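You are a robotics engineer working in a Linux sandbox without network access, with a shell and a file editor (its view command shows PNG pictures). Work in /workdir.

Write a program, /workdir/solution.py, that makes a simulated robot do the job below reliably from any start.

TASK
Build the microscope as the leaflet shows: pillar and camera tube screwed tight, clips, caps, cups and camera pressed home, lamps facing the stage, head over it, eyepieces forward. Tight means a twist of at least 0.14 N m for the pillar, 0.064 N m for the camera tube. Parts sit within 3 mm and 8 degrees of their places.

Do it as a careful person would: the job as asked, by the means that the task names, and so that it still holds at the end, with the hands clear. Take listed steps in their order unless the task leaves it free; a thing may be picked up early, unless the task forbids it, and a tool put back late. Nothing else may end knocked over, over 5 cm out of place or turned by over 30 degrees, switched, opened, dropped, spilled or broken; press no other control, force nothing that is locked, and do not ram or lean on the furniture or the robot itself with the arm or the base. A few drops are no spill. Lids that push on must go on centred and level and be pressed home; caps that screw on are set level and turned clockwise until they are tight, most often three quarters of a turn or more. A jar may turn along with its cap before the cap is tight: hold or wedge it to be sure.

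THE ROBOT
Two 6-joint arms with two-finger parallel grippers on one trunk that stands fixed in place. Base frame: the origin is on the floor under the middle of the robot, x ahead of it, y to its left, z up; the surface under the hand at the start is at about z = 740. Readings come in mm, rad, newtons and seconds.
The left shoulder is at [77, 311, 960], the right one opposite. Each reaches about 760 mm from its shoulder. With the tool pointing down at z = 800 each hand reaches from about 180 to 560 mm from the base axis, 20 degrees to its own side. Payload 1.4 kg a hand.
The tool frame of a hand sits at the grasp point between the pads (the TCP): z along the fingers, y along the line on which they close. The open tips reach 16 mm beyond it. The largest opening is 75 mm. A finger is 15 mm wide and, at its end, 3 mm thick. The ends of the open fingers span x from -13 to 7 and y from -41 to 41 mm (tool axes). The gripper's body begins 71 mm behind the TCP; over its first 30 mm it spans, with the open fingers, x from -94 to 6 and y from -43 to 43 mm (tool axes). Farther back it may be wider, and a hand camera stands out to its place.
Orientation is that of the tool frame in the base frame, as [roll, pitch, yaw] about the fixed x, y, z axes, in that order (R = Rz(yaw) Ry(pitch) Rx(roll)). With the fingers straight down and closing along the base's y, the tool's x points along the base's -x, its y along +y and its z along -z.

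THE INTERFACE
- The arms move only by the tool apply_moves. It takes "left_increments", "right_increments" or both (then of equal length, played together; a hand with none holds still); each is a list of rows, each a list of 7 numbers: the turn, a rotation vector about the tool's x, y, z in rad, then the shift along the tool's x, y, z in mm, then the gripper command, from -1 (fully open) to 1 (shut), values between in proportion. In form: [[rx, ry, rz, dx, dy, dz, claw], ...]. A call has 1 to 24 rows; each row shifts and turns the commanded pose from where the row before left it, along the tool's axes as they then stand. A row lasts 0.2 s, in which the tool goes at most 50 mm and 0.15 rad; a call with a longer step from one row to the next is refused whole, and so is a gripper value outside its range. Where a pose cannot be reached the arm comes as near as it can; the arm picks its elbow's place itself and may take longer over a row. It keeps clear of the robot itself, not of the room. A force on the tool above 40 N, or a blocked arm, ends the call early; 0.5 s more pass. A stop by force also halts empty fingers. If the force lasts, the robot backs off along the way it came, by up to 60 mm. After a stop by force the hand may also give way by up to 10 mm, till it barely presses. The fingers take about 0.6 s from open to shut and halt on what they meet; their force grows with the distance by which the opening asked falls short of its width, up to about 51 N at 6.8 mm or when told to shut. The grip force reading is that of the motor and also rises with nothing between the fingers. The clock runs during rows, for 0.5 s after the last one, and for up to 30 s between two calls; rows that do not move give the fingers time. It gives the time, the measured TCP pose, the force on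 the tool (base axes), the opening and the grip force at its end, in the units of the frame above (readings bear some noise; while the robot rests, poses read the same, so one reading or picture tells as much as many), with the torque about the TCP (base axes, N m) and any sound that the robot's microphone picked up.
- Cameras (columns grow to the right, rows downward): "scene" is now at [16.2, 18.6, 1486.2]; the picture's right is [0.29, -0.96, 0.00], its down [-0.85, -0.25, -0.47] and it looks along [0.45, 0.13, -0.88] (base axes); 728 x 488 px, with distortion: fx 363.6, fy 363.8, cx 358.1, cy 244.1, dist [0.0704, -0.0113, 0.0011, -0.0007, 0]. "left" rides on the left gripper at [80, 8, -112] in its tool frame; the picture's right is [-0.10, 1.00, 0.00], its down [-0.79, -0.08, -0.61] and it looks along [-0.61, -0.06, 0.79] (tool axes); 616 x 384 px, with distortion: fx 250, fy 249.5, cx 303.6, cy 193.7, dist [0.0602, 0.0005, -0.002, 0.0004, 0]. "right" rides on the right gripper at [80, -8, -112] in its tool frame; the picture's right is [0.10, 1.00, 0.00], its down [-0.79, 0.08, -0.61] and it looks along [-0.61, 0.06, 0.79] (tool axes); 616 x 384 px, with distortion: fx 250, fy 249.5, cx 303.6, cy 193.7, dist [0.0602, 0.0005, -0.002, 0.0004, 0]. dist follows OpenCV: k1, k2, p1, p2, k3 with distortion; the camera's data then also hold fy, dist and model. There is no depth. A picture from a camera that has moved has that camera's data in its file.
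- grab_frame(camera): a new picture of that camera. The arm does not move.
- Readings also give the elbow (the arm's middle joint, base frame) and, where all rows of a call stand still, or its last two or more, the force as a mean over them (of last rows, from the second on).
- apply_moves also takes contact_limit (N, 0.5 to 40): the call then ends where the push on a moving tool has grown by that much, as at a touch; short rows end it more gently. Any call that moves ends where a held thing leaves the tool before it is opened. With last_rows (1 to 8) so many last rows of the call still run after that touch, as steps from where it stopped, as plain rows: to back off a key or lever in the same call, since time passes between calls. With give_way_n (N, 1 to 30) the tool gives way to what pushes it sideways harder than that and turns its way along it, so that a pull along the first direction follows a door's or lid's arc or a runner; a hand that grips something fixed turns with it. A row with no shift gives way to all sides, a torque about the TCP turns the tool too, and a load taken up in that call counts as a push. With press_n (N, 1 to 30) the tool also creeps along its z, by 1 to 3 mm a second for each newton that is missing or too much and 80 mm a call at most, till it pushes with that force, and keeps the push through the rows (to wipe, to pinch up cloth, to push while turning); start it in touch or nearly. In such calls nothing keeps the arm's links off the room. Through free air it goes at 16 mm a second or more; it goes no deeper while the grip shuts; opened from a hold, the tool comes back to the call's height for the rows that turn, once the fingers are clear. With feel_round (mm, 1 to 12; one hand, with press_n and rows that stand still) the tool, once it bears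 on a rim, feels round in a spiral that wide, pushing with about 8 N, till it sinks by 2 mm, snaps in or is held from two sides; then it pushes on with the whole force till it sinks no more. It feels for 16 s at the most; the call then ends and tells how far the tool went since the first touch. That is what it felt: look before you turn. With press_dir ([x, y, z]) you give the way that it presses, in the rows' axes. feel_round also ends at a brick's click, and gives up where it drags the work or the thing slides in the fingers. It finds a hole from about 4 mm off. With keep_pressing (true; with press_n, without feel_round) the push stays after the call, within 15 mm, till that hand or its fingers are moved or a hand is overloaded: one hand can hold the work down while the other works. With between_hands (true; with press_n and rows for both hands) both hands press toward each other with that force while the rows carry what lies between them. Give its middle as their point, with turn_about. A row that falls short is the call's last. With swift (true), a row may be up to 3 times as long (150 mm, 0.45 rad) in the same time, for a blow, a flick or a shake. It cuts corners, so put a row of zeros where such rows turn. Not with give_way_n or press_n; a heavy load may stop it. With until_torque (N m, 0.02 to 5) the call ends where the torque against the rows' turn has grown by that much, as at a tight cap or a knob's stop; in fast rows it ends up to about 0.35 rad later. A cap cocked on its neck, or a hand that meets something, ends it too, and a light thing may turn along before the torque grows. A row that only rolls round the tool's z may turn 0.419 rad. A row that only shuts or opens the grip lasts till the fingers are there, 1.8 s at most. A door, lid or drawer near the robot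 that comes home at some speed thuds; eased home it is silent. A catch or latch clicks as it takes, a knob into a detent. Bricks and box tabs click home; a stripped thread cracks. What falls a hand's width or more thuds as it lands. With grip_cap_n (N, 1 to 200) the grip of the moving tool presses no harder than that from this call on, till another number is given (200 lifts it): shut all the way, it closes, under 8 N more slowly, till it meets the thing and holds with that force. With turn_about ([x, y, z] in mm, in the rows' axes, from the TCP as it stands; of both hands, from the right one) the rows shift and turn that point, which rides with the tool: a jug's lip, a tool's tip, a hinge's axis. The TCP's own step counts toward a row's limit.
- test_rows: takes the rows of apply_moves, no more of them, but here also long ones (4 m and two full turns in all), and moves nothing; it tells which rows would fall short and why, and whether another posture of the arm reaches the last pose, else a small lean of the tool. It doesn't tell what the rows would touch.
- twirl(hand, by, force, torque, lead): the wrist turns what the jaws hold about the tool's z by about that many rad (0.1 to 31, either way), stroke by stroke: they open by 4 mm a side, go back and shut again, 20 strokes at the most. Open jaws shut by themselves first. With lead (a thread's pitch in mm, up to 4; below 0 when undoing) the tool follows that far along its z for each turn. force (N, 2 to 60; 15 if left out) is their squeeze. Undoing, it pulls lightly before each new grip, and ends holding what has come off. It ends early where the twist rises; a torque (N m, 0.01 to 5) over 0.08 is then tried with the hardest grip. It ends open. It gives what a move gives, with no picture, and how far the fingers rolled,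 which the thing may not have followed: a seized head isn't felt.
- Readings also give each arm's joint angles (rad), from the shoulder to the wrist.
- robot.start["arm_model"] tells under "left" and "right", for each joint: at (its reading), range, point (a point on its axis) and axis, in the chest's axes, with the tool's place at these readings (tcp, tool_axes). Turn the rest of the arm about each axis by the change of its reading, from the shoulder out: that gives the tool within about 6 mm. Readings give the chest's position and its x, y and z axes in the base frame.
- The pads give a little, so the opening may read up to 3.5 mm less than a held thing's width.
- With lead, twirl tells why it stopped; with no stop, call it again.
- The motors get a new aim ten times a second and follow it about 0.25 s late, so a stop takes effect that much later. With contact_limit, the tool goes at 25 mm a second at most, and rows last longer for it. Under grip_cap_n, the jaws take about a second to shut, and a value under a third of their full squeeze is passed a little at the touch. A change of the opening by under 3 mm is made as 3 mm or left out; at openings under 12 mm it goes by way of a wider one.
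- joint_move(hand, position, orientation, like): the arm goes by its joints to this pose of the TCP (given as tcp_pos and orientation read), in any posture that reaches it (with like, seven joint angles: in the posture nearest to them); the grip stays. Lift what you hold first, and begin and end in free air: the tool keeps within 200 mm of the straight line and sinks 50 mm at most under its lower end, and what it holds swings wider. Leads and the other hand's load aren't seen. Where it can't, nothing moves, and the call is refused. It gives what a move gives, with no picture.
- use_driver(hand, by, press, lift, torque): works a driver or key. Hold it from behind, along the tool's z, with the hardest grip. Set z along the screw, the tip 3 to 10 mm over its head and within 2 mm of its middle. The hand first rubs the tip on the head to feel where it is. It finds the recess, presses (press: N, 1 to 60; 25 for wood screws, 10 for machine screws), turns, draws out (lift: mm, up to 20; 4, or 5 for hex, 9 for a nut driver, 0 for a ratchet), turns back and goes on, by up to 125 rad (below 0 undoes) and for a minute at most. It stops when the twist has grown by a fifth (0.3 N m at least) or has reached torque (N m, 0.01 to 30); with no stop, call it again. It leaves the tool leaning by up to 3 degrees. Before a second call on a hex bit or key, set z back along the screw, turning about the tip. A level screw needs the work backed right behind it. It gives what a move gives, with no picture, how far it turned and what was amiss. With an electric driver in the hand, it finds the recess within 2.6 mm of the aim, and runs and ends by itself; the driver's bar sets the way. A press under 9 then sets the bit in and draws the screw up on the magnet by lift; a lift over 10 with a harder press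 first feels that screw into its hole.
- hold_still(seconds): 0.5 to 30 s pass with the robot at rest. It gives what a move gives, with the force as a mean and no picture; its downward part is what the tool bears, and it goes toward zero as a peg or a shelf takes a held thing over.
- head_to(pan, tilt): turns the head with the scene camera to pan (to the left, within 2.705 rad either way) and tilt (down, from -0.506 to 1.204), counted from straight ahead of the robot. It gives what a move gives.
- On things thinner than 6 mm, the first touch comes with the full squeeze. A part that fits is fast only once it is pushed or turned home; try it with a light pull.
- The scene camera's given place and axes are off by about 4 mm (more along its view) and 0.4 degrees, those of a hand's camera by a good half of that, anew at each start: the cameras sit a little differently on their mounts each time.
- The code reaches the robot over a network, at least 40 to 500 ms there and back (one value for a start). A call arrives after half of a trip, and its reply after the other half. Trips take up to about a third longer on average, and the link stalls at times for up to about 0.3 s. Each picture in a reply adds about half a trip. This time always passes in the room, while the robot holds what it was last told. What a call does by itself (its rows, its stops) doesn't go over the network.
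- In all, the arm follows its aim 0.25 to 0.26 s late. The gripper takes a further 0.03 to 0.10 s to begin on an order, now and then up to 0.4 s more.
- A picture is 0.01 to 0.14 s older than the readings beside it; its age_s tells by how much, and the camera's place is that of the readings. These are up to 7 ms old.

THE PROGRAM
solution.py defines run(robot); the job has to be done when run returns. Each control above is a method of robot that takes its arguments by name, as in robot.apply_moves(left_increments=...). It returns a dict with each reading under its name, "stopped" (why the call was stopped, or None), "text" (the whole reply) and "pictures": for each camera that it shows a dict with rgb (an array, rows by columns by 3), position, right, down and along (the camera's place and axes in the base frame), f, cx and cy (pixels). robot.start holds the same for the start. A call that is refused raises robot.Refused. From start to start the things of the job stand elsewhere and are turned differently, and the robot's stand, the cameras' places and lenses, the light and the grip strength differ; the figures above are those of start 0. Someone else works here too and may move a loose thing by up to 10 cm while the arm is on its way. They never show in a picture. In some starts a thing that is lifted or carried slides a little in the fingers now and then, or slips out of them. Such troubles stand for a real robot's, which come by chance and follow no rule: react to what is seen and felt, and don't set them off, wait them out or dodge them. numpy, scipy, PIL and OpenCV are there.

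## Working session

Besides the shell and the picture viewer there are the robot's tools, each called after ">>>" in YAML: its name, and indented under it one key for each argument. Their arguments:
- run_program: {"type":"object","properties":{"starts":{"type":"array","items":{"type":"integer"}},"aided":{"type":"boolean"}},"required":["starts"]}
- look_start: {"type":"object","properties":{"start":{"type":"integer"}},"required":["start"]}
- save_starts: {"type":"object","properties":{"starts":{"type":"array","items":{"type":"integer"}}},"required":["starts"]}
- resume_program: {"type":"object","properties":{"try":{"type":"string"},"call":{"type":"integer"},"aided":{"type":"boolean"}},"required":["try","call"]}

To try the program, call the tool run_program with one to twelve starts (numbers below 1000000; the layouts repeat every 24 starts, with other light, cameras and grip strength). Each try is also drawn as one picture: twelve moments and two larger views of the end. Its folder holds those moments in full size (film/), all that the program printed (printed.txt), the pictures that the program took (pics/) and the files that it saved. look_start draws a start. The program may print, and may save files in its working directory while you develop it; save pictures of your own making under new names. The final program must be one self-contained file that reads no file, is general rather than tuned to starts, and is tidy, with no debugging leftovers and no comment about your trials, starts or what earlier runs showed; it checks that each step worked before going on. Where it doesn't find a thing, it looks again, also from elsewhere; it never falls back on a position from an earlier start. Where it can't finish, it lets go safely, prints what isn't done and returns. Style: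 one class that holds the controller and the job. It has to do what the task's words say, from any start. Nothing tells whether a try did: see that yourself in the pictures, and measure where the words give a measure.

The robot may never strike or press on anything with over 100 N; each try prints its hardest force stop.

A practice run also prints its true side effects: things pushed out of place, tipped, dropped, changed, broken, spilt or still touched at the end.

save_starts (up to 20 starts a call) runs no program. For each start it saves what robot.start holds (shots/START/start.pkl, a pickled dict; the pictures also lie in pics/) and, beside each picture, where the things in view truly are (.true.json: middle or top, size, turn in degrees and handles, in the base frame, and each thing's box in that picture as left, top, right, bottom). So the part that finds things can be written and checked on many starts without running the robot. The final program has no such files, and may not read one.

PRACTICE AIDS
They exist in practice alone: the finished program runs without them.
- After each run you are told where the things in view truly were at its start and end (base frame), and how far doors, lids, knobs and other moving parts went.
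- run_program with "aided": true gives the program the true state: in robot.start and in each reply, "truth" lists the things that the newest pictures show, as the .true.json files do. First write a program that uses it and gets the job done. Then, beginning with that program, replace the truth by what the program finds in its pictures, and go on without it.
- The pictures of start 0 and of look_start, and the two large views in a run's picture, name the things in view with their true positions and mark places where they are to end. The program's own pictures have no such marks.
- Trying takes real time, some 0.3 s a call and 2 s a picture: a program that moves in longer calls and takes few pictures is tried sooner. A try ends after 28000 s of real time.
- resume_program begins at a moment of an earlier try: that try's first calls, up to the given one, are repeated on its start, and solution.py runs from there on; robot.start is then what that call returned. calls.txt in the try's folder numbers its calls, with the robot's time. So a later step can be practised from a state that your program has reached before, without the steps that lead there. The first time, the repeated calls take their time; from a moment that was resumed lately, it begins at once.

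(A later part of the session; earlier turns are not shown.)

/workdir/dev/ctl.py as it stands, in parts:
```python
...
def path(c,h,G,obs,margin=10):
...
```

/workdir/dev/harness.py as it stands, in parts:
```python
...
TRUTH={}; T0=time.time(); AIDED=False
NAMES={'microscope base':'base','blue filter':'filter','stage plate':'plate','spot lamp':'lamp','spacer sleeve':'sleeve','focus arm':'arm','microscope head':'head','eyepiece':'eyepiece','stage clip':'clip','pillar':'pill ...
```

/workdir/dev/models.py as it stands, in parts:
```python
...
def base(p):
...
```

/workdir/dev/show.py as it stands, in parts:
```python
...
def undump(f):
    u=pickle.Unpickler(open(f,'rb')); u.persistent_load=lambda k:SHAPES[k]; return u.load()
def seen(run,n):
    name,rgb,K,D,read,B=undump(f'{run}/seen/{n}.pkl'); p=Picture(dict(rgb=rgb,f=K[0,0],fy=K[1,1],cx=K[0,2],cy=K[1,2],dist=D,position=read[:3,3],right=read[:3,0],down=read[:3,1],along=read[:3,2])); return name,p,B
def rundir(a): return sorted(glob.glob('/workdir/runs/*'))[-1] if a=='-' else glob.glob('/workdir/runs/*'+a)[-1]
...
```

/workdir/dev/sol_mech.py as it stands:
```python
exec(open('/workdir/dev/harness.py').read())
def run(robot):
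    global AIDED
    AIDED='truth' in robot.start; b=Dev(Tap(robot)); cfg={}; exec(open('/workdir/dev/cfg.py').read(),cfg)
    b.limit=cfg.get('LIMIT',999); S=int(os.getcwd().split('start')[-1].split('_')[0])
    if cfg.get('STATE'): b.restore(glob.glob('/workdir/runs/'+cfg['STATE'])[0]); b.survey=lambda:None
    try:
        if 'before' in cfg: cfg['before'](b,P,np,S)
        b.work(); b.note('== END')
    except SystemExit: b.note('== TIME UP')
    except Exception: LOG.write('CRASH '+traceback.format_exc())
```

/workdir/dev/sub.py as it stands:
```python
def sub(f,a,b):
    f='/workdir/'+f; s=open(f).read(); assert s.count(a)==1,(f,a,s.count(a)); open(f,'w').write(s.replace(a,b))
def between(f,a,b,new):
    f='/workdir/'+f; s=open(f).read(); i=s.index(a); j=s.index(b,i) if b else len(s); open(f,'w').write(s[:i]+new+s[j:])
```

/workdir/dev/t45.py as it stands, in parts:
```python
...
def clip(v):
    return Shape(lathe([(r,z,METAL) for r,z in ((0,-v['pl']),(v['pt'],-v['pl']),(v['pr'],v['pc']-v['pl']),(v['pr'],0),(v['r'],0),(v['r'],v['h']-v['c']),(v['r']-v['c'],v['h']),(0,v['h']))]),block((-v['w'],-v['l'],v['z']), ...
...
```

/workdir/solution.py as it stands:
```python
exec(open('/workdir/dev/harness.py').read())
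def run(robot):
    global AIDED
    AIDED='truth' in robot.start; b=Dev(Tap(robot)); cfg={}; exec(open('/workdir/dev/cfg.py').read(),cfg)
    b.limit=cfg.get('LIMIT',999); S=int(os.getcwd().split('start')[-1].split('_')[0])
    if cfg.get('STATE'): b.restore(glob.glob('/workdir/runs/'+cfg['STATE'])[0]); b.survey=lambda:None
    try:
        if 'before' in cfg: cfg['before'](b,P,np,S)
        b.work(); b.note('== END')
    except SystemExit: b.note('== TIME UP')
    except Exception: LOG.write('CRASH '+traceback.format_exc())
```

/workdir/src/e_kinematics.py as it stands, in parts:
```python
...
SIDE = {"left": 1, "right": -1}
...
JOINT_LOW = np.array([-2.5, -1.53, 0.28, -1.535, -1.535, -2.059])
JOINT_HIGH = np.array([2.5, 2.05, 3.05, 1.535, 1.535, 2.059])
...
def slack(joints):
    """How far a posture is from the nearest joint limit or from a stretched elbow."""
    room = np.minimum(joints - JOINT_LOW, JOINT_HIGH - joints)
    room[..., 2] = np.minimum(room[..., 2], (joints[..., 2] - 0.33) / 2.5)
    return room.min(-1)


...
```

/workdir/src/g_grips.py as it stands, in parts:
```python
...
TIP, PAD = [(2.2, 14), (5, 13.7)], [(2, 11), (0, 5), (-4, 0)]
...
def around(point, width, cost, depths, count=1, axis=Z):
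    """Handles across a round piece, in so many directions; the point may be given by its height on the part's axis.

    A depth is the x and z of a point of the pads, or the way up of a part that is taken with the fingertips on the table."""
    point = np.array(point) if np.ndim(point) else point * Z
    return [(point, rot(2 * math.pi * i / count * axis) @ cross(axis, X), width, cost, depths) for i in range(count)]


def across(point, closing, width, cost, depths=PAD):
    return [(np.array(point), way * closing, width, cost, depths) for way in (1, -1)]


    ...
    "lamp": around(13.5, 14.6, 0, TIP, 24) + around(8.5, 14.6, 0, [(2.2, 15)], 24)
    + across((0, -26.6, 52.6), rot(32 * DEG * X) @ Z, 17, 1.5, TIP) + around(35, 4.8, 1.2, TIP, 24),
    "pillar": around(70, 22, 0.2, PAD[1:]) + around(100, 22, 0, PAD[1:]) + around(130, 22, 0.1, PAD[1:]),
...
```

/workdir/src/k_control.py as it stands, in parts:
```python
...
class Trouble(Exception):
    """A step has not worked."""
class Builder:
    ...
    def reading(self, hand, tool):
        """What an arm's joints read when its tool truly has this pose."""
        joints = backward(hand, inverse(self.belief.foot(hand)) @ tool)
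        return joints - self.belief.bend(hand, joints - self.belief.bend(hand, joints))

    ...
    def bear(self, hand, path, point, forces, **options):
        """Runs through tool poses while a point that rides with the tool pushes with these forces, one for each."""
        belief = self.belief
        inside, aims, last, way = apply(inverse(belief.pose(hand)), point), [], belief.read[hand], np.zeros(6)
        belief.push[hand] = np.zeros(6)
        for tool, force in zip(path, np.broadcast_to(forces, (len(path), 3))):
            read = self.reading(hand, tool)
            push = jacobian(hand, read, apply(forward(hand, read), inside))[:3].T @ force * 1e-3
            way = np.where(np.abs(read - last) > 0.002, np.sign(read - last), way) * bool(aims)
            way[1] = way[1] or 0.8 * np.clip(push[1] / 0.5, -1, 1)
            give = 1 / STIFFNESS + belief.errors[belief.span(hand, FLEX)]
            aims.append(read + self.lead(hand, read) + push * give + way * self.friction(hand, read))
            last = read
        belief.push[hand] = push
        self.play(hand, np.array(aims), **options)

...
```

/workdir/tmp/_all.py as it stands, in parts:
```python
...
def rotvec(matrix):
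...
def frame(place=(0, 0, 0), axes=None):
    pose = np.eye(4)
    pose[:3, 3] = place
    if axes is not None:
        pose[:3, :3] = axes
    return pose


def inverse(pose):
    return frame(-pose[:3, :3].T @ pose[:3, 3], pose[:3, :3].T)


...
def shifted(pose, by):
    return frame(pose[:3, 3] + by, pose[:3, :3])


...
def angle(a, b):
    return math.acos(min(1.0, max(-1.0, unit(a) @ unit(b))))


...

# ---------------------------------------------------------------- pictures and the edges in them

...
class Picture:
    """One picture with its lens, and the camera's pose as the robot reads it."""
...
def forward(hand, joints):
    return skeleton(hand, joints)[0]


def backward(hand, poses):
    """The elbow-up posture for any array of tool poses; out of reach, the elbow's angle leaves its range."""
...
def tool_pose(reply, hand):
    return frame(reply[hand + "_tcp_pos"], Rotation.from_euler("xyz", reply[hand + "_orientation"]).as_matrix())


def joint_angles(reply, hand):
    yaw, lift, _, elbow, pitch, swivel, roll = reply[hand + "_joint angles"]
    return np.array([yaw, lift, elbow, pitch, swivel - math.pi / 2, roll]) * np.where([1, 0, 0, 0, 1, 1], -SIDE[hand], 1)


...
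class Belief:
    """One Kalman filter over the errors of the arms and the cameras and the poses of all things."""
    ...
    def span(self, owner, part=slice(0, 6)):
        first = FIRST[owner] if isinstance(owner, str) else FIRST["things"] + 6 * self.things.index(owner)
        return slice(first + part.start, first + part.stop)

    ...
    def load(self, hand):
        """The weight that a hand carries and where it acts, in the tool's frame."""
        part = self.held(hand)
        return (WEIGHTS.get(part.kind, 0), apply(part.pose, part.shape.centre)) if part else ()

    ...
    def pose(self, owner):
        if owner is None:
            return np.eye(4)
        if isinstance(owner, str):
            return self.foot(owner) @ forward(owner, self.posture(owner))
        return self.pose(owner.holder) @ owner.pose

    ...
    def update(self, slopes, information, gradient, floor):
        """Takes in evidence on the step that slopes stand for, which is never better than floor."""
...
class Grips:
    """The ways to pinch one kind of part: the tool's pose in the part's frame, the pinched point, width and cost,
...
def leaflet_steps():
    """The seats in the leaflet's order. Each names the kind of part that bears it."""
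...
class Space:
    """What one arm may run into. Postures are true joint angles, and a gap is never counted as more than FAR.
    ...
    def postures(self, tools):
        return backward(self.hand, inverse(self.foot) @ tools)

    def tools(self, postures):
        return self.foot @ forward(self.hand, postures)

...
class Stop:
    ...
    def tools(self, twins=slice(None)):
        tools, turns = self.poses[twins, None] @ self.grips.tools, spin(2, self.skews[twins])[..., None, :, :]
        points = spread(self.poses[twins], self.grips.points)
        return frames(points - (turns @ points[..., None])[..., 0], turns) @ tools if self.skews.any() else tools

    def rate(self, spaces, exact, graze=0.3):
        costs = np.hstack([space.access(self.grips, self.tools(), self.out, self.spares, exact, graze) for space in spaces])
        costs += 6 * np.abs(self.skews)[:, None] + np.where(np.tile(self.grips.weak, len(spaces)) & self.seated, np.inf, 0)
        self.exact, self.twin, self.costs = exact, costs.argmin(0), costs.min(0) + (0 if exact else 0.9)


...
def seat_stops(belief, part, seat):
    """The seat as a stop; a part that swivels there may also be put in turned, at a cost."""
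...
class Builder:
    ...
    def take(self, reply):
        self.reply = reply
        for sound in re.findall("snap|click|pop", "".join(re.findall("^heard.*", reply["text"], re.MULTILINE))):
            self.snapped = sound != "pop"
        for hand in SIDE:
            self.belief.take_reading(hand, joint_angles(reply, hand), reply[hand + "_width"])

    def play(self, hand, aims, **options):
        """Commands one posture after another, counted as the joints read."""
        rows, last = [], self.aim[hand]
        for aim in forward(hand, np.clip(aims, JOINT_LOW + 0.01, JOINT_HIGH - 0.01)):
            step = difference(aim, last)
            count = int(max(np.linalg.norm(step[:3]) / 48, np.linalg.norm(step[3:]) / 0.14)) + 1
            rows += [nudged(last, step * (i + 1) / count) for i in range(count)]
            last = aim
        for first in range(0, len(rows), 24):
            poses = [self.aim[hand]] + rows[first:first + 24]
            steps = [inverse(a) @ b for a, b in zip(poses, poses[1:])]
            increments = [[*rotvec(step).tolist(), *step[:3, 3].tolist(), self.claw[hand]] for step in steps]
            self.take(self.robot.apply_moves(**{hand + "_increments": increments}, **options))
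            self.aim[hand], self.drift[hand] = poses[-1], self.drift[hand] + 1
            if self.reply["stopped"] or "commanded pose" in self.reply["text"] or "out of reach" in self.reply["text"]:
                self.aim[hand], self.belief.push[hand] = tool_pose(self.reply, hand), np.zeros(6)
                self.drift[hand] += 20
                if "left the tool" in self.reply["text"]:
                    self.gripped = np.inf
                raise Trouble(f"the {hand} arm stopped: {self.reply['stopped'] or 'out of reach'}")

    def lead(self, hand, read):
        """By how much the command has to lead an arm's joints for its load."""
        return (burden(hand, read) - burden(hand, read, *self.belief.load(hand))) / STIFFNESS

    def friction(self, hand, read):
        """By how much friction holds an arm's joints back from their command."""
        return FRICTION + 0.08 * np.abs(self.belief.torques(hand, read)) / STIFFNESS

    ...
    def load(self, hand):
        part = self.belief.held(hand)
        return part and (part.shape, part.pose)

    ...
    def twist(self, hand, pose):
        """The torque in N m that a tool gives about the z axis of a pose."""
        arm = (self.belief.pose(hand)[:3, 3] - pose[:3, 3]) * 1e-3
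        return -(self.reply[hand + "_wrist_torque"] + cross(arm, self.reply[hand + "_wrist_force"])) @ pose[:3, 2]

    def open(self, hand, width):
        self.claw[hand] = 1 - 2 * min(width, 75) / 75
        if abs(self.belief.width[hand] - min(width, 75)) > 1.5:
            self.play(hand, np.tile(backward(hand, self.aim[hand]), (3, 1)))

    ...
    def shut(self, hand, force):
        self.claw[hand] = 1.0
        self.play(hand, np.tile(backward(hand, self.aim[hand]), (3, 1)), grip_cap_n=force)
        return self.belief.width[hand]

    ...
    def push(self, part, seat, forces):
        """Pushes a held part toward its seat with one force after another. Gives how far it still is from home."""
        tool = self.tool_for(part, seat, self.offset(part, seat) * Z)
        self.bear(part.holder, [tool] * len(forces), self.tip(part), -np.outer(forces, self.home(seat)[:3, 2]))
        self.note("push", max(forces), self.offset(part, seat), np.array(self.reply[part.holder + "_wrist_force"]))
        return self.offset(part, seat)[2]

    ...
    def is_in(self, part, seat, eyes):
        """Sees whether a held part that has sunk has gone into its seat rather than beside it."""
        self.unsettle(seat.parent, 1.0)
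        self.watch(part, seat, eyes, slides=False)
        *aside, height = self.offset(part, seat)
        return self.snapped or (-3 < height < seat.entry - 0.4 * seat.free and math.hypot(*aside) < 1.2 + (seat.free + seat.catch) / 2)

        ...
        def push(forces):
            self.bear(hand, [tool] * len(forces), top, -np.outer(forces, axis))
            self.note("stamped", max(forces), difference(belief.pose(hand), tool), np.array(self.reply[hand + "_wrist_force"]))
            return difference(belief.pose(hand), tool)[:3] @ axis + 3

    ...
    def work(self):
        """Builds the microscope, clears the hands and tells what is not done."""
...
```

```bash
cd /workdir/dev; cat > mock.py <<'EOF'
"mock.py RUN state: runs the job from a saved state in a perfect kinematic world (smoke test of code paths)"
from show import *
import traceback
run=rundir(sys.argv[1]); n,d=undump(f'{run}/state_{sys.argv[2]}.pkl')
start=pickle.load(open('/workdir/shots/0/start.pkl','rb'))
class Mock:
    class Refused(Exception): pass
    def __init__(s,reads): s.start=dict(start); s.q=dict(reads); s.w={h:75. for h in SIDE}; s.n=0; s.start=s.reply()
    def reply(s):
        r=dict(start); r.update(stopped=None,text=''); s.n+=1
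        for h in SIDE:
            q=s.q[h]*np.where([1,0,0,0,1,1],-SIDE[h],1); T=forward(h,s.q[h])
            r[h+'_joint angles']=[q[0],q[1],0,q[2],q[3],q[4]+math.pi/2,q[5]]; r[h+'_tcp_pos']=T[:3,3]; r[h+'_orientation']=Rotation.from_matrix(T[:3,:3]).as_euler('xyz'); r[h+'_width']=s.w[h]
            r[h+'_wrist_torque']=np.zeros(3); r[h+'_wrist_force']=np.zeros(3)
        return r
    def apply_moves(s,**k):
        for h in SIDE:
            if h+'_increments' in k:
                T=b.aim[h]
                for row in k[h+'_increments']: T=T@frame(row[3:6],rot(np.array(row[:3])))
                q=backward(h,T); lag=q-b.lead(h,q)-b.belief.push[h]*(1/STIFFNESS+b.belief.errors[b.belief.span(h,FLEX)])-s.q[h]; f=b.friction(h,q); s.q[h]=s.q[h]+lag-np.clip(lag,-f,f)
                s.w[h]=(1-row[6])*37.5 if row[6]<1 else (s.want if 'grip_cap_n' in k else s.w[h])
        return s.reply()
    def joint_move(s,**k): return s.reply()
    def grab_frame(s,camera):
        p=dict(start['pictures'][camera])
        if camera in SIDE:
            C=forward(camera,s.q[camera])@inverse(tool_pose(start,camera))@Picture(p).read; p.update(position=C[:3,3],right=C[:3,0],down=C[:3,1],along=C[:3,2])
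        return {'pictures':{camera:p}}
Belief.observe=lambda s,name,pic,thing,least=0,extra=None: 0.8 if extra is None else (0.8,50,np.zeros(6))
class M(Builder):
    def note(s,*w):
        if w[0] in os.environ.get('SAY','TROUBLE,TROUBLE in recovery,plan,stroke,inspected,bedded,room').split(','): print(s.robot.n,*w,flush=True)
    def spy(s,*a): return ''
    spy_on=spy
    def survey(s): pass
    def twist(s,*a): return -1
    def grasp(s,part,leg,squeeze=None): s.robot.want=leg.width-1; return super().grasp(part,leg,squeeze)
    def press(s,seat,push): push(np.array([3.,3])); s.snapped=seat.fast=True
b=M(Mock(d['belief'].read)); b.__dict__.update({k:v for k,v in d.items() if k in('belief','steps','gripped')}); b.take(b.robot.start); b.aim={h:forward(h,b.belief.read[h]) for h in SIDE}
for st in b.steps:
    for seat in st: seat.flaw='x'
if len(sys.argv)>3: exec(sys.argv[3])
t0=time.time(); b.work(); print('calls',b.robot.n,'cpu',time.time()-t0)
EOF
(timeout 550 python mock.py 035_start23 77 > ../tmp/a.txt 2>&1 & timeout 550 python mock.py 035_start23 2036 'for t in b.belief.of("lamp","head"): t.pose=about_z(t.pose,0.2)' > ../tmp/b.txt 2>&1; wait); cut -c1-150 ../tmp/a.txt | tail -50; echo; cut -c1-150 ../tmp/b.txt | tail -20
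```

```text
1 plan filter 1.703339895803906 [('left', np.float64(44.98574946316004))]
44 bedded [-0.  0.  0.] 0.0 
44 plan plate 1.6335249752168504 [('left', np.float64(37.485242796874324))]
87 bedded [-0.  0.  0.] 0.0 
87 plan clip 8.684989511149327 [('left', np.float64(59.98955552473083))]
113 stroke clip left [90.03  0.  ] 1.0 7.4852428075030355 [ 0.  -0.   9.5]
124 plan clip 9.713266820685684 [('right', np.float64(2.4540316745270325)), ('right', np.float64(60.01042536343124))]
147 plan clip 6.49262895395988 [('right', np.float64(60.01042536343124))]
181 plan lamp 6.971755874105253 [('left', np.float64(86.01955984081992))]
236 TROUBLE the lamp does not go in
249 plan lamp 7.00317716343889 [('left', np.float64(82.10220388996966))]
302 TROUBLE the lamp does not go in
315 plan lamp 4.5795502516272775 [('left', np.float64(37.48855672670861))]
378 TROUBLE the lamp does not go in
391 plan lamp 6.361357673861761 [('left', np.float64(37.508644549395505))]
447 TROUBLE the lamp does not go in
459 plan lamp 6.50138068642956 [('left', np.float64(37.486534723163125))]
513 TROUBLE the lamp does not go in
526 plan lamp 7.458897132722708 [('left', np.float64(45.00150617019806))]
586 TROUBLE the lamp does not go in
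596 plan lamp 7.691790206719375 [('left', np.float64(37.491358704930654))]
649 TROUBLE the lamp does not go in
663 plan lamp 7.782399782211873 [('left', np.float64(67.98529317121093))]
722 TROUBLE the lamp does not go in
Not done: the lamp on the base: the lamp does not go in.
Not done: the lamp on the base: x.
Not done: the pillar on the base: x.
Not done: the sleeve on the pillar: x.
Not done: the arm on the pillar: x.
Not done: the cap on the pillar: x.
Not done: the head on the arm: x.
Not done: the tube on the head: x.
Not done: the camera on the tube: x.
Not done: the eyepiece on the head: x.
Not done: the eyepiece on the head: x.
Not done: the cup on the eyepiece: x.
Not done: the cup on the eyepiece: x.
calls 735 cpu 125.76304006576538

14 TROUBLE no hand can turn the lamp
14 TROUBLE no hand can turn the lamp
14 TROUBLE no hand can turn the lamp
14 TROUBLE no hand can turn the lamp
14 TROUBLE no hand can turn the arm
14 TROUBLE no hand can turn the arm
14 TROUBLE no hand can turn the arm
14 TROUBLE no hand can turn the arm
14 TROUBLE no hand can turn the arm
14 TROUBLE no hand can turn the arm
14 TROUBLE no hand can turn the arm
14 TROUBLE no hand can turn the arm
14 stroke head right [ 76.36 -55.19] 0.4666666666666667 76.34829450910033 [ 37.  -38.5  42. ]
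26 stroke head right [ 40.8  -29.48] 0.75 76.37257552789137 [ 37.  -38.5  42. ]
35 stroke head left [10.22 -7.37] 1.0 43.63723985396471 [-37.  -38.5  42. ]
61 inspected [('head', 0.15553398368834984), ('arm', -0.1406941264867286), ('lamp', 0.07864565901393857), ('lamp', 13.510949584294979), ('clip', 1.605
61 stroke lamp left [-13.51   0.  ] 1.0 29.865509683395718 [-0.   0.  13.5]
84 inspected [('head', 0.15553398368834984), ('arm', -0.1406941264867286), ('lamp', 0.07864565901393857), ('lamp', 0.0023532084172357168), ('clip', 1.
Not done: the arm on the pillar: no hand can turn the arm.
calls 86 cpu 31.268910884857178
```

```bash
cd /workdir/dev; python - <<'EOF'
from sub import *
sub('dev/mock.py',"    def twist(s,*a)","    def push(s,*a): super().push(*a); return 0\n    def is_in(s,*a): super().is_in(*a); return True\n    def twist(s,*a)")
EOF
ls ../runs/035_start19/state_* | xargs -n1 basename | sed 's/state_//;s/.pkl//' | sort -n | head -1; S=$(ls ../runs/035_start19/state_* | xargs -n1 basename | sed 's/state_//;s/.pkl//' | sort -n | head -1); S4=$(ls ../runs/035_start4/state_* | xargs -n1 basename | sed 's/state_//;s/.pkl//' | sort -n | head -1)
(timeout 560 python mock.py 035_start19 $S > ../tmp/a.txt 2>&1 & timeout 560 python mock.py 035_start4 $S4 > ../tmp/b.txt 2>&1; wait); for f in a b; do sed -E 's/np.float64//g; s/([0-9]\.[0-9])[0-9]+/\1/g' ../tmp/$f.txt | cut -c1-110 | uniq -c -f1 | tail -45; done
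```

```text
82
      1 13 plan filter 1.6 [('left', (45.0))]
      1 58 bedded [ 0. -0.  0.] 0.0 
      1 58 plan plate 1.6 [('left', (29.9))]
      1 102 bedded [0. 0. 0.] 0.0 
      1 102 plan clip 13.7 [('left', (50.0)), ('right', (59.9))]
      1 120 plan clip 5.7 [('right', (59.9))]
      1 146 plan clip inf []
      1 146 room arm 1
      1 163 plan clip inf []
      1 163 TROUBLE no hand reaches the clip and its seat
      1 165 plan clip inf []
      1 165 TROUBLE no hand reaches the clip and its seat
      1 165 plan clip inf []
      1 165 TROUBLE no hand reaches the clip and its seat
      1 165 plan clip inf []
      1 165 TROUBLE no hand reaches the clip and its seat
      1 165 plan clip inf []
      1 165 TROUBLE no hand reaches the clip and its seat
      1 165 plan clip inf []
      1 165 TROUBLE no hand reaches the clip and its seat
      1 165 plan clip inf []
      1 165 TROUBLE no hand reaches the clip and its seat
      1 165 plan clip inf []
      1 165 TROUBLE no hand reaches the clip and its seat
      1 Not done: the clip on the base: no hand reaches the clip and its seat.
      2 Not done: the lamp on the base: x.
      1 Not done: the pillar on the base: x.
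      1 Not done: the sleeve on the pillar: x.
      1 Not done: the arm on the pillar: x.
      1 Not done: the cap on the pillar: x.
      1 Not done: the head on the arm: x.
      1 Not done: the tube on the head: x.
      1 Not done: the camera on the tube: x.
      2 Not done: the eyepiece on the head: x.
      2 Not done: the cup on the eyepiece: x.
      1 calls 165 cpu 50.0
      1 1 plan filter 2.1 [('left', (52.4))]
      1 41 bedded [0. 0. 0.] 0.0 
      1 41 plan plate 1.9 [('left', (52.4))]
      1 82 bedded [ 0. -0.  0.] 0.0 
      1 82 plan clip 6.0 [('left', (59.9))]
      1 104 stroke clip left [30.  0.] 0.8 52.4 [-0.   0.   9.5]
      1 115 stroke clip left [5.9 0.  ] 1.0 52.4 [-0.   0.   9.5]
      1 127 plan clip 10.9 [('left', (15.1)), ('left', (59.9))]
      1 142 plan clip 7.3 [('left', (59.9))]
      1 168 stroke clip left [29.9  0.  ] 1.0 52.5 [-0.   0.   9.5]
      1 180 plan lamp 11.4 [('left', (67.9))]
      1 180 room arm 0
      1 203 stroke lamp left [-150.0    0.  ] 0.0 82.1 [  0.  -26.6  52.6]
      8 216 TROUBLE no hand can turn the lamp
      1 218 plan lamp 11.5 [('left', (46.1)), ('right', (86.0))]
      1 235 plan lamp 7.4 [('right', (86.0))]
      1 262 stroke lamp left [74.9  0.  ] 1.0 52.5 [ 0.  -0.  13.5]
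      1 277 plan pillar 0.7 [('right', (74.9))]
      1 299 stroke pillar right [-200.    0.] 0.4 82.4 [ -0.   0. 130.]
      1 383 plan sleeve 2.1 [('left', (67.4))]
      1 411 plan arm 4.7 [('left', (52.4))]
      1 440 stroke arm left [-45.   0.] 0.6 74.9 [  0.  -39.4  28. ]
      1 467 stroke arm left [-14.7   0.  ] 1.0 82.5 [  0.  -39.4  28. ]
      1 480 plan cap 3.3 [('right', (52.4))]
      1 504 plan head 7.2 [('right', (67.4))]
      1 531 plan tube 2.2 [('right', (97.4))]
      1 550 stroke tube left [-200.    0.] 0.5 74.9 [-0.  0. 25.]
      1 624 plan camera 4.7 [('right', (37.4)), ('right', (89.9))]
      1 640 plan camera 1.1 [('right', (89.9))]
      1 660 plan eyepiece 1.0 [('left', (70.7))]
      1 687 plan eyepiece 0.9 [('left', (70.7))]
      1 708 plan cup 1.4 [('left', (57.6))]
      1 731 plan cup 5.0 [('right', (30.0)), ('left', (64.1))]
      1 749 plan cup 1.8 [('left', (64.1))]
      1 786 inspected [('head', -0.3), ('arm', -0.2), ('lamp', 0.0), ('lamp', 135.7), ('clip', -0.0), ('clip', 0.0)]
      8 786 TROUBLE no hand can turn the lamp
      1 Not done: the lamp on the base: no hand can turn the lamp.
      1 calls 788 cpu 60.8
```

```bash
cd /workdir/dev; cat > t60.py <<'EOF'
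from show import *
def state(st,k=0):
    run=rundir(st); ns=sorted(int(os.path.basename(f)[6:-4]) for f in glob.glob(run+'/state_*.pkl')); return undump(f'{run}/state_{ns[k]}.pkl')[1]
if __name__=='__main__':
  d=state('035_start4'); B=d['belief']; base=B.of('base')[0]; print(base.pose[:3,3])
  for seat in leaflet_steps()[3]:
    seat.parent=base; part=B.of('lamp')[0]; spaces=[Space(B,h,[part],True) for h in SIDE]; print('seat',(B.pose(base)@seat.pose)[:3,3]); g=Grips.of('lamp'); N=len(g.tools)
    for stop in seat_stops(B,part,seat):
        stop.rate(spaces,False); c0=stop.costs.min(); stop.rate(spaces,True); i=stop.costs.argmin()
        y=rotvec(inverse(B.pose(base)@seat.pose)@stop.poses[0])[2]/DEG
        print('%4.0f %.1f %.1f n%d %s'%(y,c0,stop.costs.min(),np.isfinite(stop.costs).sum(),'LR'[i//N]),g.points[i%N],'%.0f'%(angle((stop.poses[0]@g.tools[i%N])[:3,2],-Z)/DEG),end=' | ')
    print()
  d=state('035_start19'); B=d['belief']; print([(t.pose[:3,3].round(),t.pose[2,:3].round(2)) for t in B.of('clip')],B.mat)
  T=pickle.load(open(rundir('035_start19')+'/truth.pkl','rb')); print({(tuple(x['centre']),x['tilt']) for k in sorted(T)[:25] for x in T[k] if 'clip' in x['name']})
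EOF
python t60.py
```

```text
[662.91   7.19 739.99]
seat [728.36 -10.04 761.99]
-165 3.0 3.6 n16 L [ 0.  0. 35.] 60 | -150 3.0 3.6 n6 L [ 0.  0. 35.] 60 | -135 3.0 3.2 n13 L [  0.  -26.6  52.6] 63 | -120 3.0 2.8 n12 L [  0.  -26.6  52.6] 82 | -105 3.0 2.3 n6 L [  0.  -26.6  52.6] 86 |  -90 2.9 2.5 n7 L [  0.  -26.6  52.6] 82 |  -75 2.9 3.2 n13 L [  0.  -26.6  52.6] 82 |  -60 3.4 3.7 n5 R [  0.  -26.6  52.6] 82 |  -45 3.6 4.5 n1 R [  0.  -26.6  52.6] 78 |  -30 3.6 inf n0 L [ 0.   0.  13.5] 180 |  -15 4.3 inf n0 L [ 0.   0.  13.5] 180 |    0 3.2 inf n0 L [ 0.   0.  13.5] 180 |   15 3.0 inf n0 L [ 0.   0.  13.5] 180 |   30 4.4 inf n0 L [ 0.   0.  13.5] 180 |   45 inf inf n0 L [ 0.   0.  13.5] 180 |   60 inf inf n0 L [ 0.   0.  13.5] 180 |   75 3.7 inf n0 L [ 0.   0.  13.5] 180 |   90 3.0 3.3 n3 L [  0.  -26.6  52.6] 82 |  105 2.9 3.8 n1 L [  0.  -26.6  52.6] 78 |  120 2.9 3.7 n1 L [  0.  -26.6  52.6] 78 |  135 3.0 3.0 n4 L [  0.  -26.6  52.6] 82 |  150 3.0 3.1 n19 R [  0.  -26.6  52.6] 86 |  165 3.0 3.4 n9 R [  0.  -26.6  52.6] 82 |  180 3.0 3.6 n9 L [ 0.  0. 35.] 60 | 
seat [600.7  -19.46 762.  ]
-165 1.3 0.7 n37 L [ 0.   0.  13.5] 53 | -150 1.3 0.7 n54 L [ 0.   0.  13.5] 53 | -135 1.3 0.6 n60 L [ 0.   0.  13.5] 53 | -120 1.3 0.6 n90 L [ 0.   0.  13.5] 52 | -105 1.3 0.6 n113 L [ 0.   0.  13.5] 52 |  -90 1.3 0.6 n148 L [ 0.   0.  13.5] 52 |  -75 1.3 0.6 n179 L [ 0.   0.  13.5] 52 |  -60 1.3 0.6 n192 L [ 0.   0.  13.5] 52 |  -45 1.3 0.6 n193 L [ 0.   0.  13.5] 52 |  -30 1.3 0.6 n190 L [ 0.   0.  13.5] 52 |  -15 1.3 0.7 n170 L [ 0.   0.  13.5] 52 |    0 1.3 0.7 n150 R [ 0.   0.  13.5] 52 |   15 1.3 0.7 n127 R [ 0.   0.  13.5] 52 |   30 1.3 0.7 n103 R [ 0.   0.  13.5] 52 |   45 1.3 0.7 n73 R [ 0.   0.  13.5] 52 |   60 1.3 0.7 n51 R [ 0.   0.  13.5] 52 |   75 1.3 0.7 n38 L [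 0.   0.  13.5] 53 |   90 1.3 0.6 n30 L [ 0.   0.  13.5] 53 |  105 1.3 0.6 n25 L [ 0.   0.  13.5] 52 |  120 1.3 0.7 n25 L [ 0.   0.  13.5] 52 |  135 1.3 0.7 n22 L [ 0.   0.  13.5] 52 |  150 1.3 0.7 n30 R [ 0.   0.  13.5] 52 |  165 1.3 0.7 n31 R [ 0.   0.  13.5] 45 |  180 1.3 0.7 n29 R [ 0.   0.  13.5] 45 | 
[(array([543., 571., 745.]), array([ 1.  ,  0.05, -0.01])), (array([-10000.,      0., -10000.]), array([0., 0., 1.]))] [[ 241.19 -341.39]
 [ 942.86  634.68]]
{((273.0, 64.0, 745.0), 90), ((552.0, 586.0, 745.0), 90), ((295.0, 116.0, 745.0), 90)}
```

```bash
cd /workdir/dev; cat > t61.py <<'EOF'
from t60 import *
d=state('035_start4'); B=d['belief']; base=B.of('base')[0]
print([(t.kind,t.pose[:2,3].round().astype(int).tolist()) for t in B.things if np.linalg.norm(t.pose[:2,3]-[620,0])<330])
seat=leaflet_steps()[3][0]; seat.parent=base; part=B.of('lamp')[0]; g=Grips.of('lamp'); N=len(g.tools)
for wo in ([t for t in B.things if t is not base],list(B.things)):
  spaces=[Space(B,h,wo,True) for h in SIDE]
  for stop in seat_stops(B,part,seat)[7:18]:
    stop.rate(spaces,True); i=stop.costs.argmin(); y=rotvec(inverse(B.pose(base)@seat.pose)@stop.poses[0])[2]/DEG
    T=stop.poses[0]@g.tools[i%N]
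    print('%4.0f %.1f n%d %s'%(y,stop.costs.min(),np.isfinite(stop.costs).sum(),'LR'[i//N]),g.points[i%N],T[:3,2],T[:3,0],'%.2f'%g.costs[i%N],'slack %.2f'%spaces[i//N].slack(spaces[i//N].postures(T)))
EOF
python t61.py; sed -n 1,60p ../src/e_kinematics.py
```

```text
[('leaflet', [793, -81]), ('base', [663, 7]), ('small tray', [645, -326]), ('arm', [658, 327]), ('sleeve', [577, 202]), ('camera', [509, -1]), ('tube', [415, 3]), ('eyepiece', [534, -62]), ('eyepiece', [341, 23]), ('cup', [410, -167]), ('clip', [457, 203])]
 -60 3.7 n5 R [  0.  -26.6  52.6] [ 0.98  0.14 -0.14] [-0.19  0.84 -0.51] 1.81 slack 0.22
 -45 3.3 n3 R [  0.  -26.6  52.6] [ 0.91  0.39 -0.14] [-0.4   0.76 -0.51] 1.81 slack 0.24
 -30 3.8 n3 R [  0.  -26.6  52.6] [ 0.78  0.61 -0.14] [-0.58  0.63 -0.51] 1.81 slack 0.19
 -15 inf n0 L [ 0.   0.  13.5] [0. 0. 1.] [-0.76 -0.64  0.  ] 0.18 slack -9.90
   0 inf n0 L [ 0.   0.  13.5] [0. 0. 1.] [-0.57 -0.82  0.  ] 0.18 slack -9.54
  15 inf n0 L [ 0.   0.  13.5] [0. 0. 1.] [-0.34 -0.94  0.  ] 0.18 slack -9.16
  30 inf n0 L [ 0.   0.  13.5] [0. 0. 1.] [-0.08 -1.    0.  ] 0.18 slack -8.79
  45 inf n0 L [ 0.   0.  13.5] [0. 0. 1.] [ 0.18 -0.98  0.  ] 0.18 slack -8.46
  60 inf n0 L [ 0.   0.  13.5] [0. 0. 1.] [ 0.42 -0.91  0.  ] 0.18 slack -8.18
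  75 inf n0 L [ 0.   0.  13.5] [0. 0. 1.] [ 0.64 -0.76  0.  ] 0.18 slack -7.98
  90 3.3 n3 L [  0.  -26.6  52.6] [ 0.67 -0.73 -0.14] [-0.68 -0.52 -0.51] 1.81 slack 0.25
 -60 2.9 n22 L [  0.  -26.6  52.6] [ 1.   -0.08 -0.  ] [ 0.07  0.84 -0.53] 1.67 slack 0.28
 -45 2.9 n10 R [  0.  -26.6  52.6] [ 0.96  0.28 -0.07] [-0.28  0.8  -0.53] 1.68 slack 0.25
 -30 3.1 n7 R [  0.  -26.6  52.6] [ 0.91  0.42 -0.  ] [-0.36  0.77 -0.53] 1.67 slack 0.26
 -15 3.8 n4 R [  0.  -26.6  52.6] [ 0.76  0.64 -0.  ] [-0.55  0.65 -0.53] 1.67 slack 0.19
   0 2.6 n3 L [ 0.   0.  13.5] [ 0.71 -0.5  -0.5 ] [-0.41  0.29 -0.87] 0.18 slack 0.15
  15 2.4 n3 L [ 0.   0.  13.5] [ 0.81 -0.29 -0.5 ] [-0.47  0.17 -0.87] 0.18 slack 0.17
  30 3.8 n3 L [ 0.   0.  13.5] [ 0.86 -0.07 -0.5 ] [-0.5   0.04 -0.87] 0.18 slack 0.08
  45 inf n0 L [ 0.   0.  13.5] [0. 0. 1.] [ 0.18 -0.98  0.  ] 0.18 slack -8.46
  60 inf n0 L [ 0.   0.  13.5] [0. 0. 1.] [ 0.42 -0.91  0.  ] 0.18 slack -8.18
  75 3.3 n4 L [  0.  -26.6  52.6] [ 0.64 -0.76  0.  ] [-0.65 -0.55 -0.53] 1.67 slack 0.24
  90 2.4 n8 L [  0.  -26.6  52.6] [ 0.82 -0.57 -0.  ] [-0.48 -0.7  -0.53] 1.67 slack 0.33
# ---------------------------------------------------------------- the arms' build

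SIDE = {"left": 1, "right": -1}
UPPER_ARM, FOREARM, WRIST, REACH = 264.0, np.array([-60.0, 0, 245.0]), 74.0, np.array([44.0, 0, 166.3])
JOINT_LOW = np.array([-2.5, -1.53, 0.28, -1.535, -1.535, -2.059])
JOINT_HIGH = np.array([2.5, 2.05, 3.05, 1.535, 1.535, 2.059])
MASSES = np.array([1.2, 0.9, 0.45, 0.4, 0.75])


def spin(axis, angles):
    """Rotation matrices about coordinate axis 0, 1 or 2, for any array of angles."""
    angles = np.asarray(angles, float)
    m = np.zeros(angles.shape + (3, 3))
    i, j = (axis + 1) % 3, (axis + 2) % 3
    m[..., axis, axis] = 1
    m[..., i, i] = m[..., j, j] = np.cos(angles)
    m[..., j, i] = np.sin(angles)
    m[..., i, j] = -m[..., j, i]
    return m


def frames(places, axes):
    poses = np.zeros(np.broadcast_shapes(np.shape(places)[:-1], np.shape(axes)[:-2]) + (4, 4))
    poses[..., :3, :3], poses[..., :3, 3], poses[..., 3, 3] = axes, places, 1
    return poses


def spread(poses, points):
    """Points given in a frame, placed at each of an array of poses."""
    return points @ np.swapaxes(poses[..., :3, :3], -1, -2) + poses[..., None, :3, 3]


def shoulder(hand):
    return np.array([60.0, 300.0 * SIDE[hand], 960.0])


def skeleton(hand, joints):
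    """The tool's pose, and a point on each joint's axis with that axis; for any array of postures."""
    a = np.asarray(joints, float)
    foot = spin(2, a[..., 0])
    upper, fore, wrist = (foot @ spin(1, a[..., 1:n].sum(-1)) for n in (2, 3, 4))
    tool = wrist @ spin(0, a[..., 4]) @ spin(2, a[..., 5])
    steps = [shoulder(hand) + 0 * foot[..., 0], 20 * foot[..., 0], UPPER_ARM * upper[..., 2], fore @ FOREARM,
             WRIST * wrist[..., 2], 0 * foot[..., 0]]
    points = np.cumsum(np.stack(steps, -2), -2)
    axes = np.stack([foot[..., 2], foot[..., 1], foot[..., 1], foot[..., 1], wrist[..., 0], tool[..., 2]], -2)
    return frames(points[..., 5, :] + tool @ REACH, tool), points, axes


def forward(hand, joints):
    return skeleton(hand, joints)[0]


def backward(hand, poses):
    """The elbow-up posture for any array of tool poses; out of reach, the elbow's angle leaves its range."""
    axes = poses[..., :3, :3]
    w = poses[..., :3, 3] - axes @ REACH - shoulder(hand)
    yaw = np.arctan2(w[..., 1], w[..., 0])
    r = spin(2, -yaw) @ axes
    pitch = (np.arctan2(r[..., 0, 2], r[..., 2, 2]) + math.pi / 2) % (2 * math.pi) - math.pi / 2
```

```bash
cd /workdir/dev; python - <<'EOF'
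from sub import *
sub('src/g_grips.py','''rot(32 * DEG * X) @ Z, 17, 1.5, TIP) + around(35''','''rot(32 * DEG * X) @ Z, 17, 1.5, TIP) + across((0, -26.6, 52.6), X, 17, 2.5, TIP)
    + around(35''')
EOF
python t61.py | sed -n 2,12p | cut -c1-100; cat > t62.py <<'EOF'
from show import *
for run in sorted(glob.glob('/workdir/runs/03[35]_start*')):
    try: T=pickle.load(open(run+'/truth.pkl','rb'))
    except Exception: continue
    L=[(k,x['centre'][:2],x['yaw']) for k in sorted(T) for x in T[k] if x['name']=='microscope base']; out=[L[0]] if L else []
    for e in L:
        if np.linalg.norm(np.subtract(e[1],out[-1][1]))>6 or abs((e[2]-out[-1][2]+180)%360-180)>4: out.append(e)
    print(os.path.basename(run),out)
EOF
python t62.py
```

```text
 -60 3.7 n5 R [  0.  -26.6  52.6] [ 0.98  0.14 -0.14] [-0.19  0.84 -0.51] 1.81 slack 0.22
 -45 3.3 n3 R [  0.  -26.6  52.6] [ 0.91  0.39 -0.14] [-0.4   0.76 -0.51] 1.81 slack 0.24
 -30 3.8 n7 R [  0.  -26.6  52.6] [ 0.78  0.61 -0.14] [-0.58  0.63 -0.51] 1.81 slack 0.19
 -15 3.7 n4 L [  0.  -26.6  52.6] [ 0.6  -0.71 -0.38] [-0.25  0.29 -0.92] 2.68 slack 0.29
   0 3.4 n6 L [  0.  -26.6  52.6] [ 0.76 -0.53 -0.38] [-0.31  0.22 -0.92] 2.67 slack 0.35
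  15 3.2 n6 L [  0.  -26.6  52.6] [ 0.87 -0.31 -0.38] [-0.36  0.13 -0.92] 2.67 slack 0.36
  30 3.3 n10 L [  0.  -26.6  52.6] [ 0.92 -0.08 -0.38] [-0.38  0.03 -0.92] 2.68 slack 0.32
  45 3.6 n10 R [  0.  -26.6  52.6] [ 0.95  0.17 -0.26] [-0.25 -0.05 -0.97] 2.67 slack 0.31
  60 3.7 n4 R [  0.  -26.6  52.6] [ 0.84  0.39 -0.38] [-0.35 -0.16 -0.92] 2.68 slack 0.28
  75 4.1 n4 R [  0.  -26.6  52.6] [ 0.71  0.6  -0.38] [-0.29 -0.25 -0.92] 2.68 slack 0.24
  90 3.3 n6 L [  0.  -26.6  52.6] [ 0.67 -0.73 -0.14] [-0.68 -0.52 -0.51] 1.81 slack 0.25
033_start0 [(4, [455.0, 130.0], -91.0), (506, [452.0, 113.0], -81.0)]
033_start1 [(3, [477.0, 32.0], -85.0), (1324, [492.0, 18.0], -77.0)]
033_start12 [(3, [471.0, 103.0], -82.0)]
033_start13 [(4, [598.0, 166.0], 12.0)]
033_start16 [(3, [539.0, 66.0], -86.0)]
033_start17 [(3, [498.0, 157.0], -90.0), (53, [570.0, 167.0], -91.0)]
033_start18 [(3, [538.0, 134.0], -88.0)]
033_start2 [(3, [466.0, -17.0], -88.0)]
033_start3 [(3, [447.0, 43.0], -95.0)]
033_start4 [(3, [657.0, 16.0], -176.0)]
033_start6 [(3, [530.0, 34.0], -87.0)]
033_start8 [(4, [531.0, 135.0], -88.0)]
035_start10 [(3, [514.0, 13.0], -91.0)]
035_start11 [(3, [532.0, 56.0], -83.0)]
035_start14 [(3, [499.0, 50.0], -90.0)]
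035_start15 [(3, [520.0, 133.0], -91.0)]
035_start19 [(3, [444.0, 136.0], -92.0)]
035_start20 [(3, [459.0, -3.0], -74.0)]
035_start21 [(3, [504.0, 46.0], -96.0)]
035_start22 [(3, [477.0, 65.0], -88.0)]
035_start23 [(3, [486.0, 189.0], -86.0)]
035_start4 [(3, [657.0, 16.0], -176.0), (664, [495.0, 56.0], 164.0)]
035_start5 [(4, [593.0, 158.0], -98.0)]
035_start9 [(3, [464.0, 89.0], -86.0)]
```

```bash
cd /workdir; awk '$1>=652 && $1<=666' runs/035_start4/joints.txt | cut -c1-170; awk '$1>=654 && $1<=666' runs/035_start4/log.txt | grep -v SOUND | cut -c1-130 | uniq | head -12; grep -n "^65[4-9]\|^66[0-4]" runs/035_start4/calls.txt | cut -c1-200 | head; grep -n "def swivel" -A28 bak/src_0300/m_job.py | head -50
```

```text
652 l lag [  4.  19. -14.   4.   3.   1.] fr [ 4. 18. 10. 11.  6.  7.] tcp [719.8 -36.  818.7] w 23.4 f [-4.3  2.9  3.3]
653 l lag [  3.  16. -11.  11.   3.   1.] fr [ 4. 19. 10. 11.  6.  7.] tcp [725.9 -35.2 818.5] w 23.4 f [-6.2  3.6  1.9]
654 l lag [  3.  14. -11.   9.   3.   1.] fr [ 4. 19. 10. 11.  6.  7.] tcp [725.6 -35.  816.7] w 16.0 f [-5.3  2.1  2.5]
655 l lag [ -1. -12.  25. -19.   0.  -6.] fr [ 4. 18.  9.  6. 10.  7.] tcp [544.8  51.7 820.7] w 15.4 f [-33.1  -2.8  10.6]
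656 l lag [   3. -107.  160. -168.    5.  -27.] fr [ 4. 18.  9.  6. 10.  7.] tcp [533.   54.8 809. ] w 24.3 f [-1.7  1.8 -0.7]
658 l lag [ 20.  34.  -5.  29.  -3. -19.] fr [ 4. 12.  8.  9.  7.  7.] tcp [475.1 417.8 793.5] w 24.3 f [ 0.5 -1.1  0.6]
660 l lag [ 3. 11. -5.  6. -1. -7.] fr [ 4. 12.  8.  9.  7.  7.] tcp [464.9 423.  782.1] w 28.3 f [-1.3 -0.3  0.6]
663 l lag [-15.  -1. -10.   4. -11.  13.] fr [ 4.  5.  9. 11.  6.  7.] tcp [ 313.8  292.3 1408.1] w 28.3 f [0.4 2.8 0.3]
665 l lag [-6. 17. -9. 10. -7. -9.] fr [ 4. 14. 10.  7.  6.  7.] tcp [452.5  68.4 895.3] w 28.3 f [-1.9  1.6 -0.9]
654 grasp lamp [0.3 0.0 -0.2|0.1 0.2 0.0] 16.00 17.00
655 TROUBLE the left arm stopped: stopped in row 24 (left hand): the force on the tool passed its limit at 40 N (the readings are 
656 TROUBLE in recovery the left arm cannot reach
656 stroke lamp left -151.44 -14.42 83.30 [  0.  -26.6  52.6]
656 TROUBLE the left arm cannot reach
656 TROUBLE in recovery the left arm cannot reach
656 stroke lamp left -151.44 -14.42 83.30 [  0.  -26.6  52.6]
656 TROUBLE the left arm cannot reach
656 TROUBLE in recovery the left arm cannot reach
656 stroke lamp left -151.44 -14.42 83.30 [  0.  -26.6  52.6]
656 TROUBLE the left arm cannot reach
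656 TROUBLE in recovery the left arm cannot reach
654:654 1144.9 s apply_moves
655:655 1150.3 s apply_moves
656:656 1151.7 s apply_moves
657:657 1160.8 s apply_moves
658:658 1162.2 s apply_moves
659:659 1163.0 s joint_move
660:660 1164.4 s apply_moves
661:661 1164.5 s grab_frame
662:662 1170.0 s apply_moves
663:663 1171.0 s apply_moves
428:    def swivel(self, part, seat, goal=0.0):
429-        """Turns a seated part till it has the goal's yaw; the camera only the way that keeps its tube tight."""
430-        belief = self.belief
431-
432-        def wanted():
433-            yaw = goal - self.yaw(part, seat)
434-            return yaw - math.pi / 2 if part.kind == "camera" and yaw > 0 else yaw
435-
436-        for count in range(6):
437-            if abs(goal - self.yaw(part, seat)) < ASKEW[part.kind] * (1 + 0.25 * max(count - 1, 0)) + 0.15 * abs(goal):
438-                return
439-            leg, pivot, stroke = self.take_to_turn(part, wanted())
440-            hand, tool = leg.hand, belief.pose(leg.hand)
441-            stroke = min(stroke, wanted(), key=abs) if abs(stroke) > 20 * DEG else wanted()
442-            done = aim = 0.0
443-            for _ in range(4):
444-                arc = self.arc(turned(tool, done * pivot[:3, 2], pivot[:3, 3]), pivot, aim + stroke - 2 * done)
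445-                aim += stroke - done
446-                self.bear(hand, arc + arc[-1:], pivot[:3, 3], -0.5 * pivot[:3, 2])
447-                done = rotvec(belief.pose(hand) @ inverse(tool)) @ pivot[:3, 2]
448-                self.note("swivel", stroke / DEG, done / DEG, self.twist(hand, pivot))
449-                if abs(stroke - done) < 0.4 * ASKEW[part.kind]:
450-                    break
451-            self.bear(hand, [belief.pose(hand)] * 2, pivot[:3, 3], np.zeros(3))
452-            self.unsettle(part, 2 + abs(done) / DEG / 15, done)
453-            self.let_go(hand, 9)
454-            self.confirm(part, seat, hand)
455-        raise Trouble(f"the {part.kind} does not face the right way")
456-
```

```bash
cd /workdir; sed -n 60,91p src/e_kinematics.py; cd dev; cat > t63.py <<'EOF'
from show import *
name,p,B=seen(rundir('035_start4'),651); q=B.read['left']; print(q,slack(q)); T=forward('left',q)
for d in (0,10,14,18,22,26,30,40):
    r=backward('left',shifted(T,d*T[:3,2])); print(d,r,(forward('left',np.clip(r,JOINT_LOW+0.01,JOINT_HIGH-0.01))-shifted(T,d*T[:3,2]))[:3,3])
EOF
python t63.py
```

```text
    pitch = (np.arctan2(r[..., 0, 2], r[..., 2, 2]) + math.pi / 2) % (2 * math.pi) - math.pi / 2
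    out, up = np.hypot(w[..., 0], w[..., 1]) - 20 - WRIST * np.sin(pitch), w[..., 2] - WRIST * np.cos(pitch)
    fore = np.linalg.norm(FOREARM)
    cosine = (out ** 2 + up ** 2 - UPPER_ARM ** 2 - fore ** 2) / (2 * UPPER_ARM * fore)
    bend = np.arccos(np.clip(cosine, -1, 1))
    lift = np.arctan2(out, up) - np.arctan2(fore * np.sin(bend), UPPER_ARM + fore * np.cos(bend))
    elbow = bend - math.atan2(FOREARM[0], FOREARM[2])
    return np.stack([yaw, lift, elbow - 3 * np.maximum(cosine - 1, 0), pitch - lift - elbow,
                     -np.arcsin(np.clip(r[..., 1, 2], -1, 1)), np.arctan2(r[..., 1, 0], r[..., 1, 1])], -1)


def slack(joints):
    """How far a posture is from the nearest joint limit or from a stretched elbow."""
    room = np.minimum(joints - JOINT_LOW, JOINT_HIGH - joints)
    room[..., 2] = np.minimum(room[..., 2], (joints[..., 2] - 0.33) / 2.5)
    return room.min(-1)


def jacobian(hand, joints, point=None):
    """The step of the tool, taken at a point, for a turn of each joint."""
    tool, points, axes = skeleton(hand, joints)
    return np.vstack([cross(axes, (tool[:3, 3] if point is None else point) - points).T, axes.T])


def burden(hand, joints, load=0.0, at=(0, 0, 0)):
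    """The torque in N m that the arm's own weight and a load in kg, at a point of the tool's frame, put on each joint."""
    tool, points, axes = skeleton(hand, joints)
    middles = np.vstack([(points[1:4] + points[2:5]) / 2, points[5], apply(tool, [(-30, 0, -90), at])])
    weights = -9.81e-3 * np.append(MASSES, load)[:, None] * Z
    return np.array([axes[j] @ cross(middles - points[j], weights)[max(j - 1, 0):].sum(0) for j in range(6)])


[-0.59  1.34  1.   -0.57 -0.71 -1.17] 0.26680000000000004
0 [-0.59  1.34  1.   -0.57 -0.71 -1.17] [0. 0. 0.]
10 [-0.58  1.38  0.91 -0.53 -0.7  -1.17] [0. 0. 0.]
14 [-0.57  1.4   0.88 -0.52 -0.7  -1.17] [0. 0. 0.]
18 [-0.57  1.42  0.84 -0.5  -0.69 -1.17] [ 0. -0.  0.]
22 [-0.56  1.44  0.79 -0.48 -0.69 -1.17] [0. 0. 0.]
26 [-0.56  1.46  0.75 -0.45 -0.68 -1.16] [ 0.  0. -0.]
30 [-0.55  1.49  0.7  -0.43 -0.68 -1.16] [-0.  0. -0.]
40 [-0.54  1.56  0.54 -0.35 -0.67 -1.16] [0. 0. 0.]
```

```bash
cd /workdir/dev; python - <<'EOF'
from sub import *
sub('src/k_control.py','''            read = self.reading(hand, tool)
            push = jacobian''','''            read = self.reading(hand, tool)
            if slack(read) < -0.12:
                raise Trouble(f"the {hand} arm cannot reach")
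            push = jacobian''')
EOF
S4=$(ls ../runs/035_start4/state_* | xargs -n1 basename | sed 's/state_//;s/.pkl//' | sort -n | head -1); SAY=TROUBLE,inspected timeout 400 python mock.py 035_start4 $S4 2>&1 | sed -E 's/np.float64//g; s/([0-9]\.[0-9])[0-9]+/\1/g' | cut -c1-140 | uniq -c -f1 | tail; cd ..; : > tmp/crashes; cp dev/sol_mech.py solution.py; rm -rf bak/src_0340; cp -r src bak/src_0340; df -h /workdir | tail -1
```

```text
      8 216 TROUBLE no hand can turn the lamp
      1 786 inspected [('head', -0.3), ('arm', -0.2), ('lamp', 0.0), ('lamp', 135.7), ('clip', -0.0), ('clip', 0.0)]
      8 786 TROUBLE no hand can turn the lamp
      1 Not done: the lamp on the base: no hand can turn the lamp.
      1 calls 788 cpu 63.3
/dev/vda        252G   17G   65G  21% /
```

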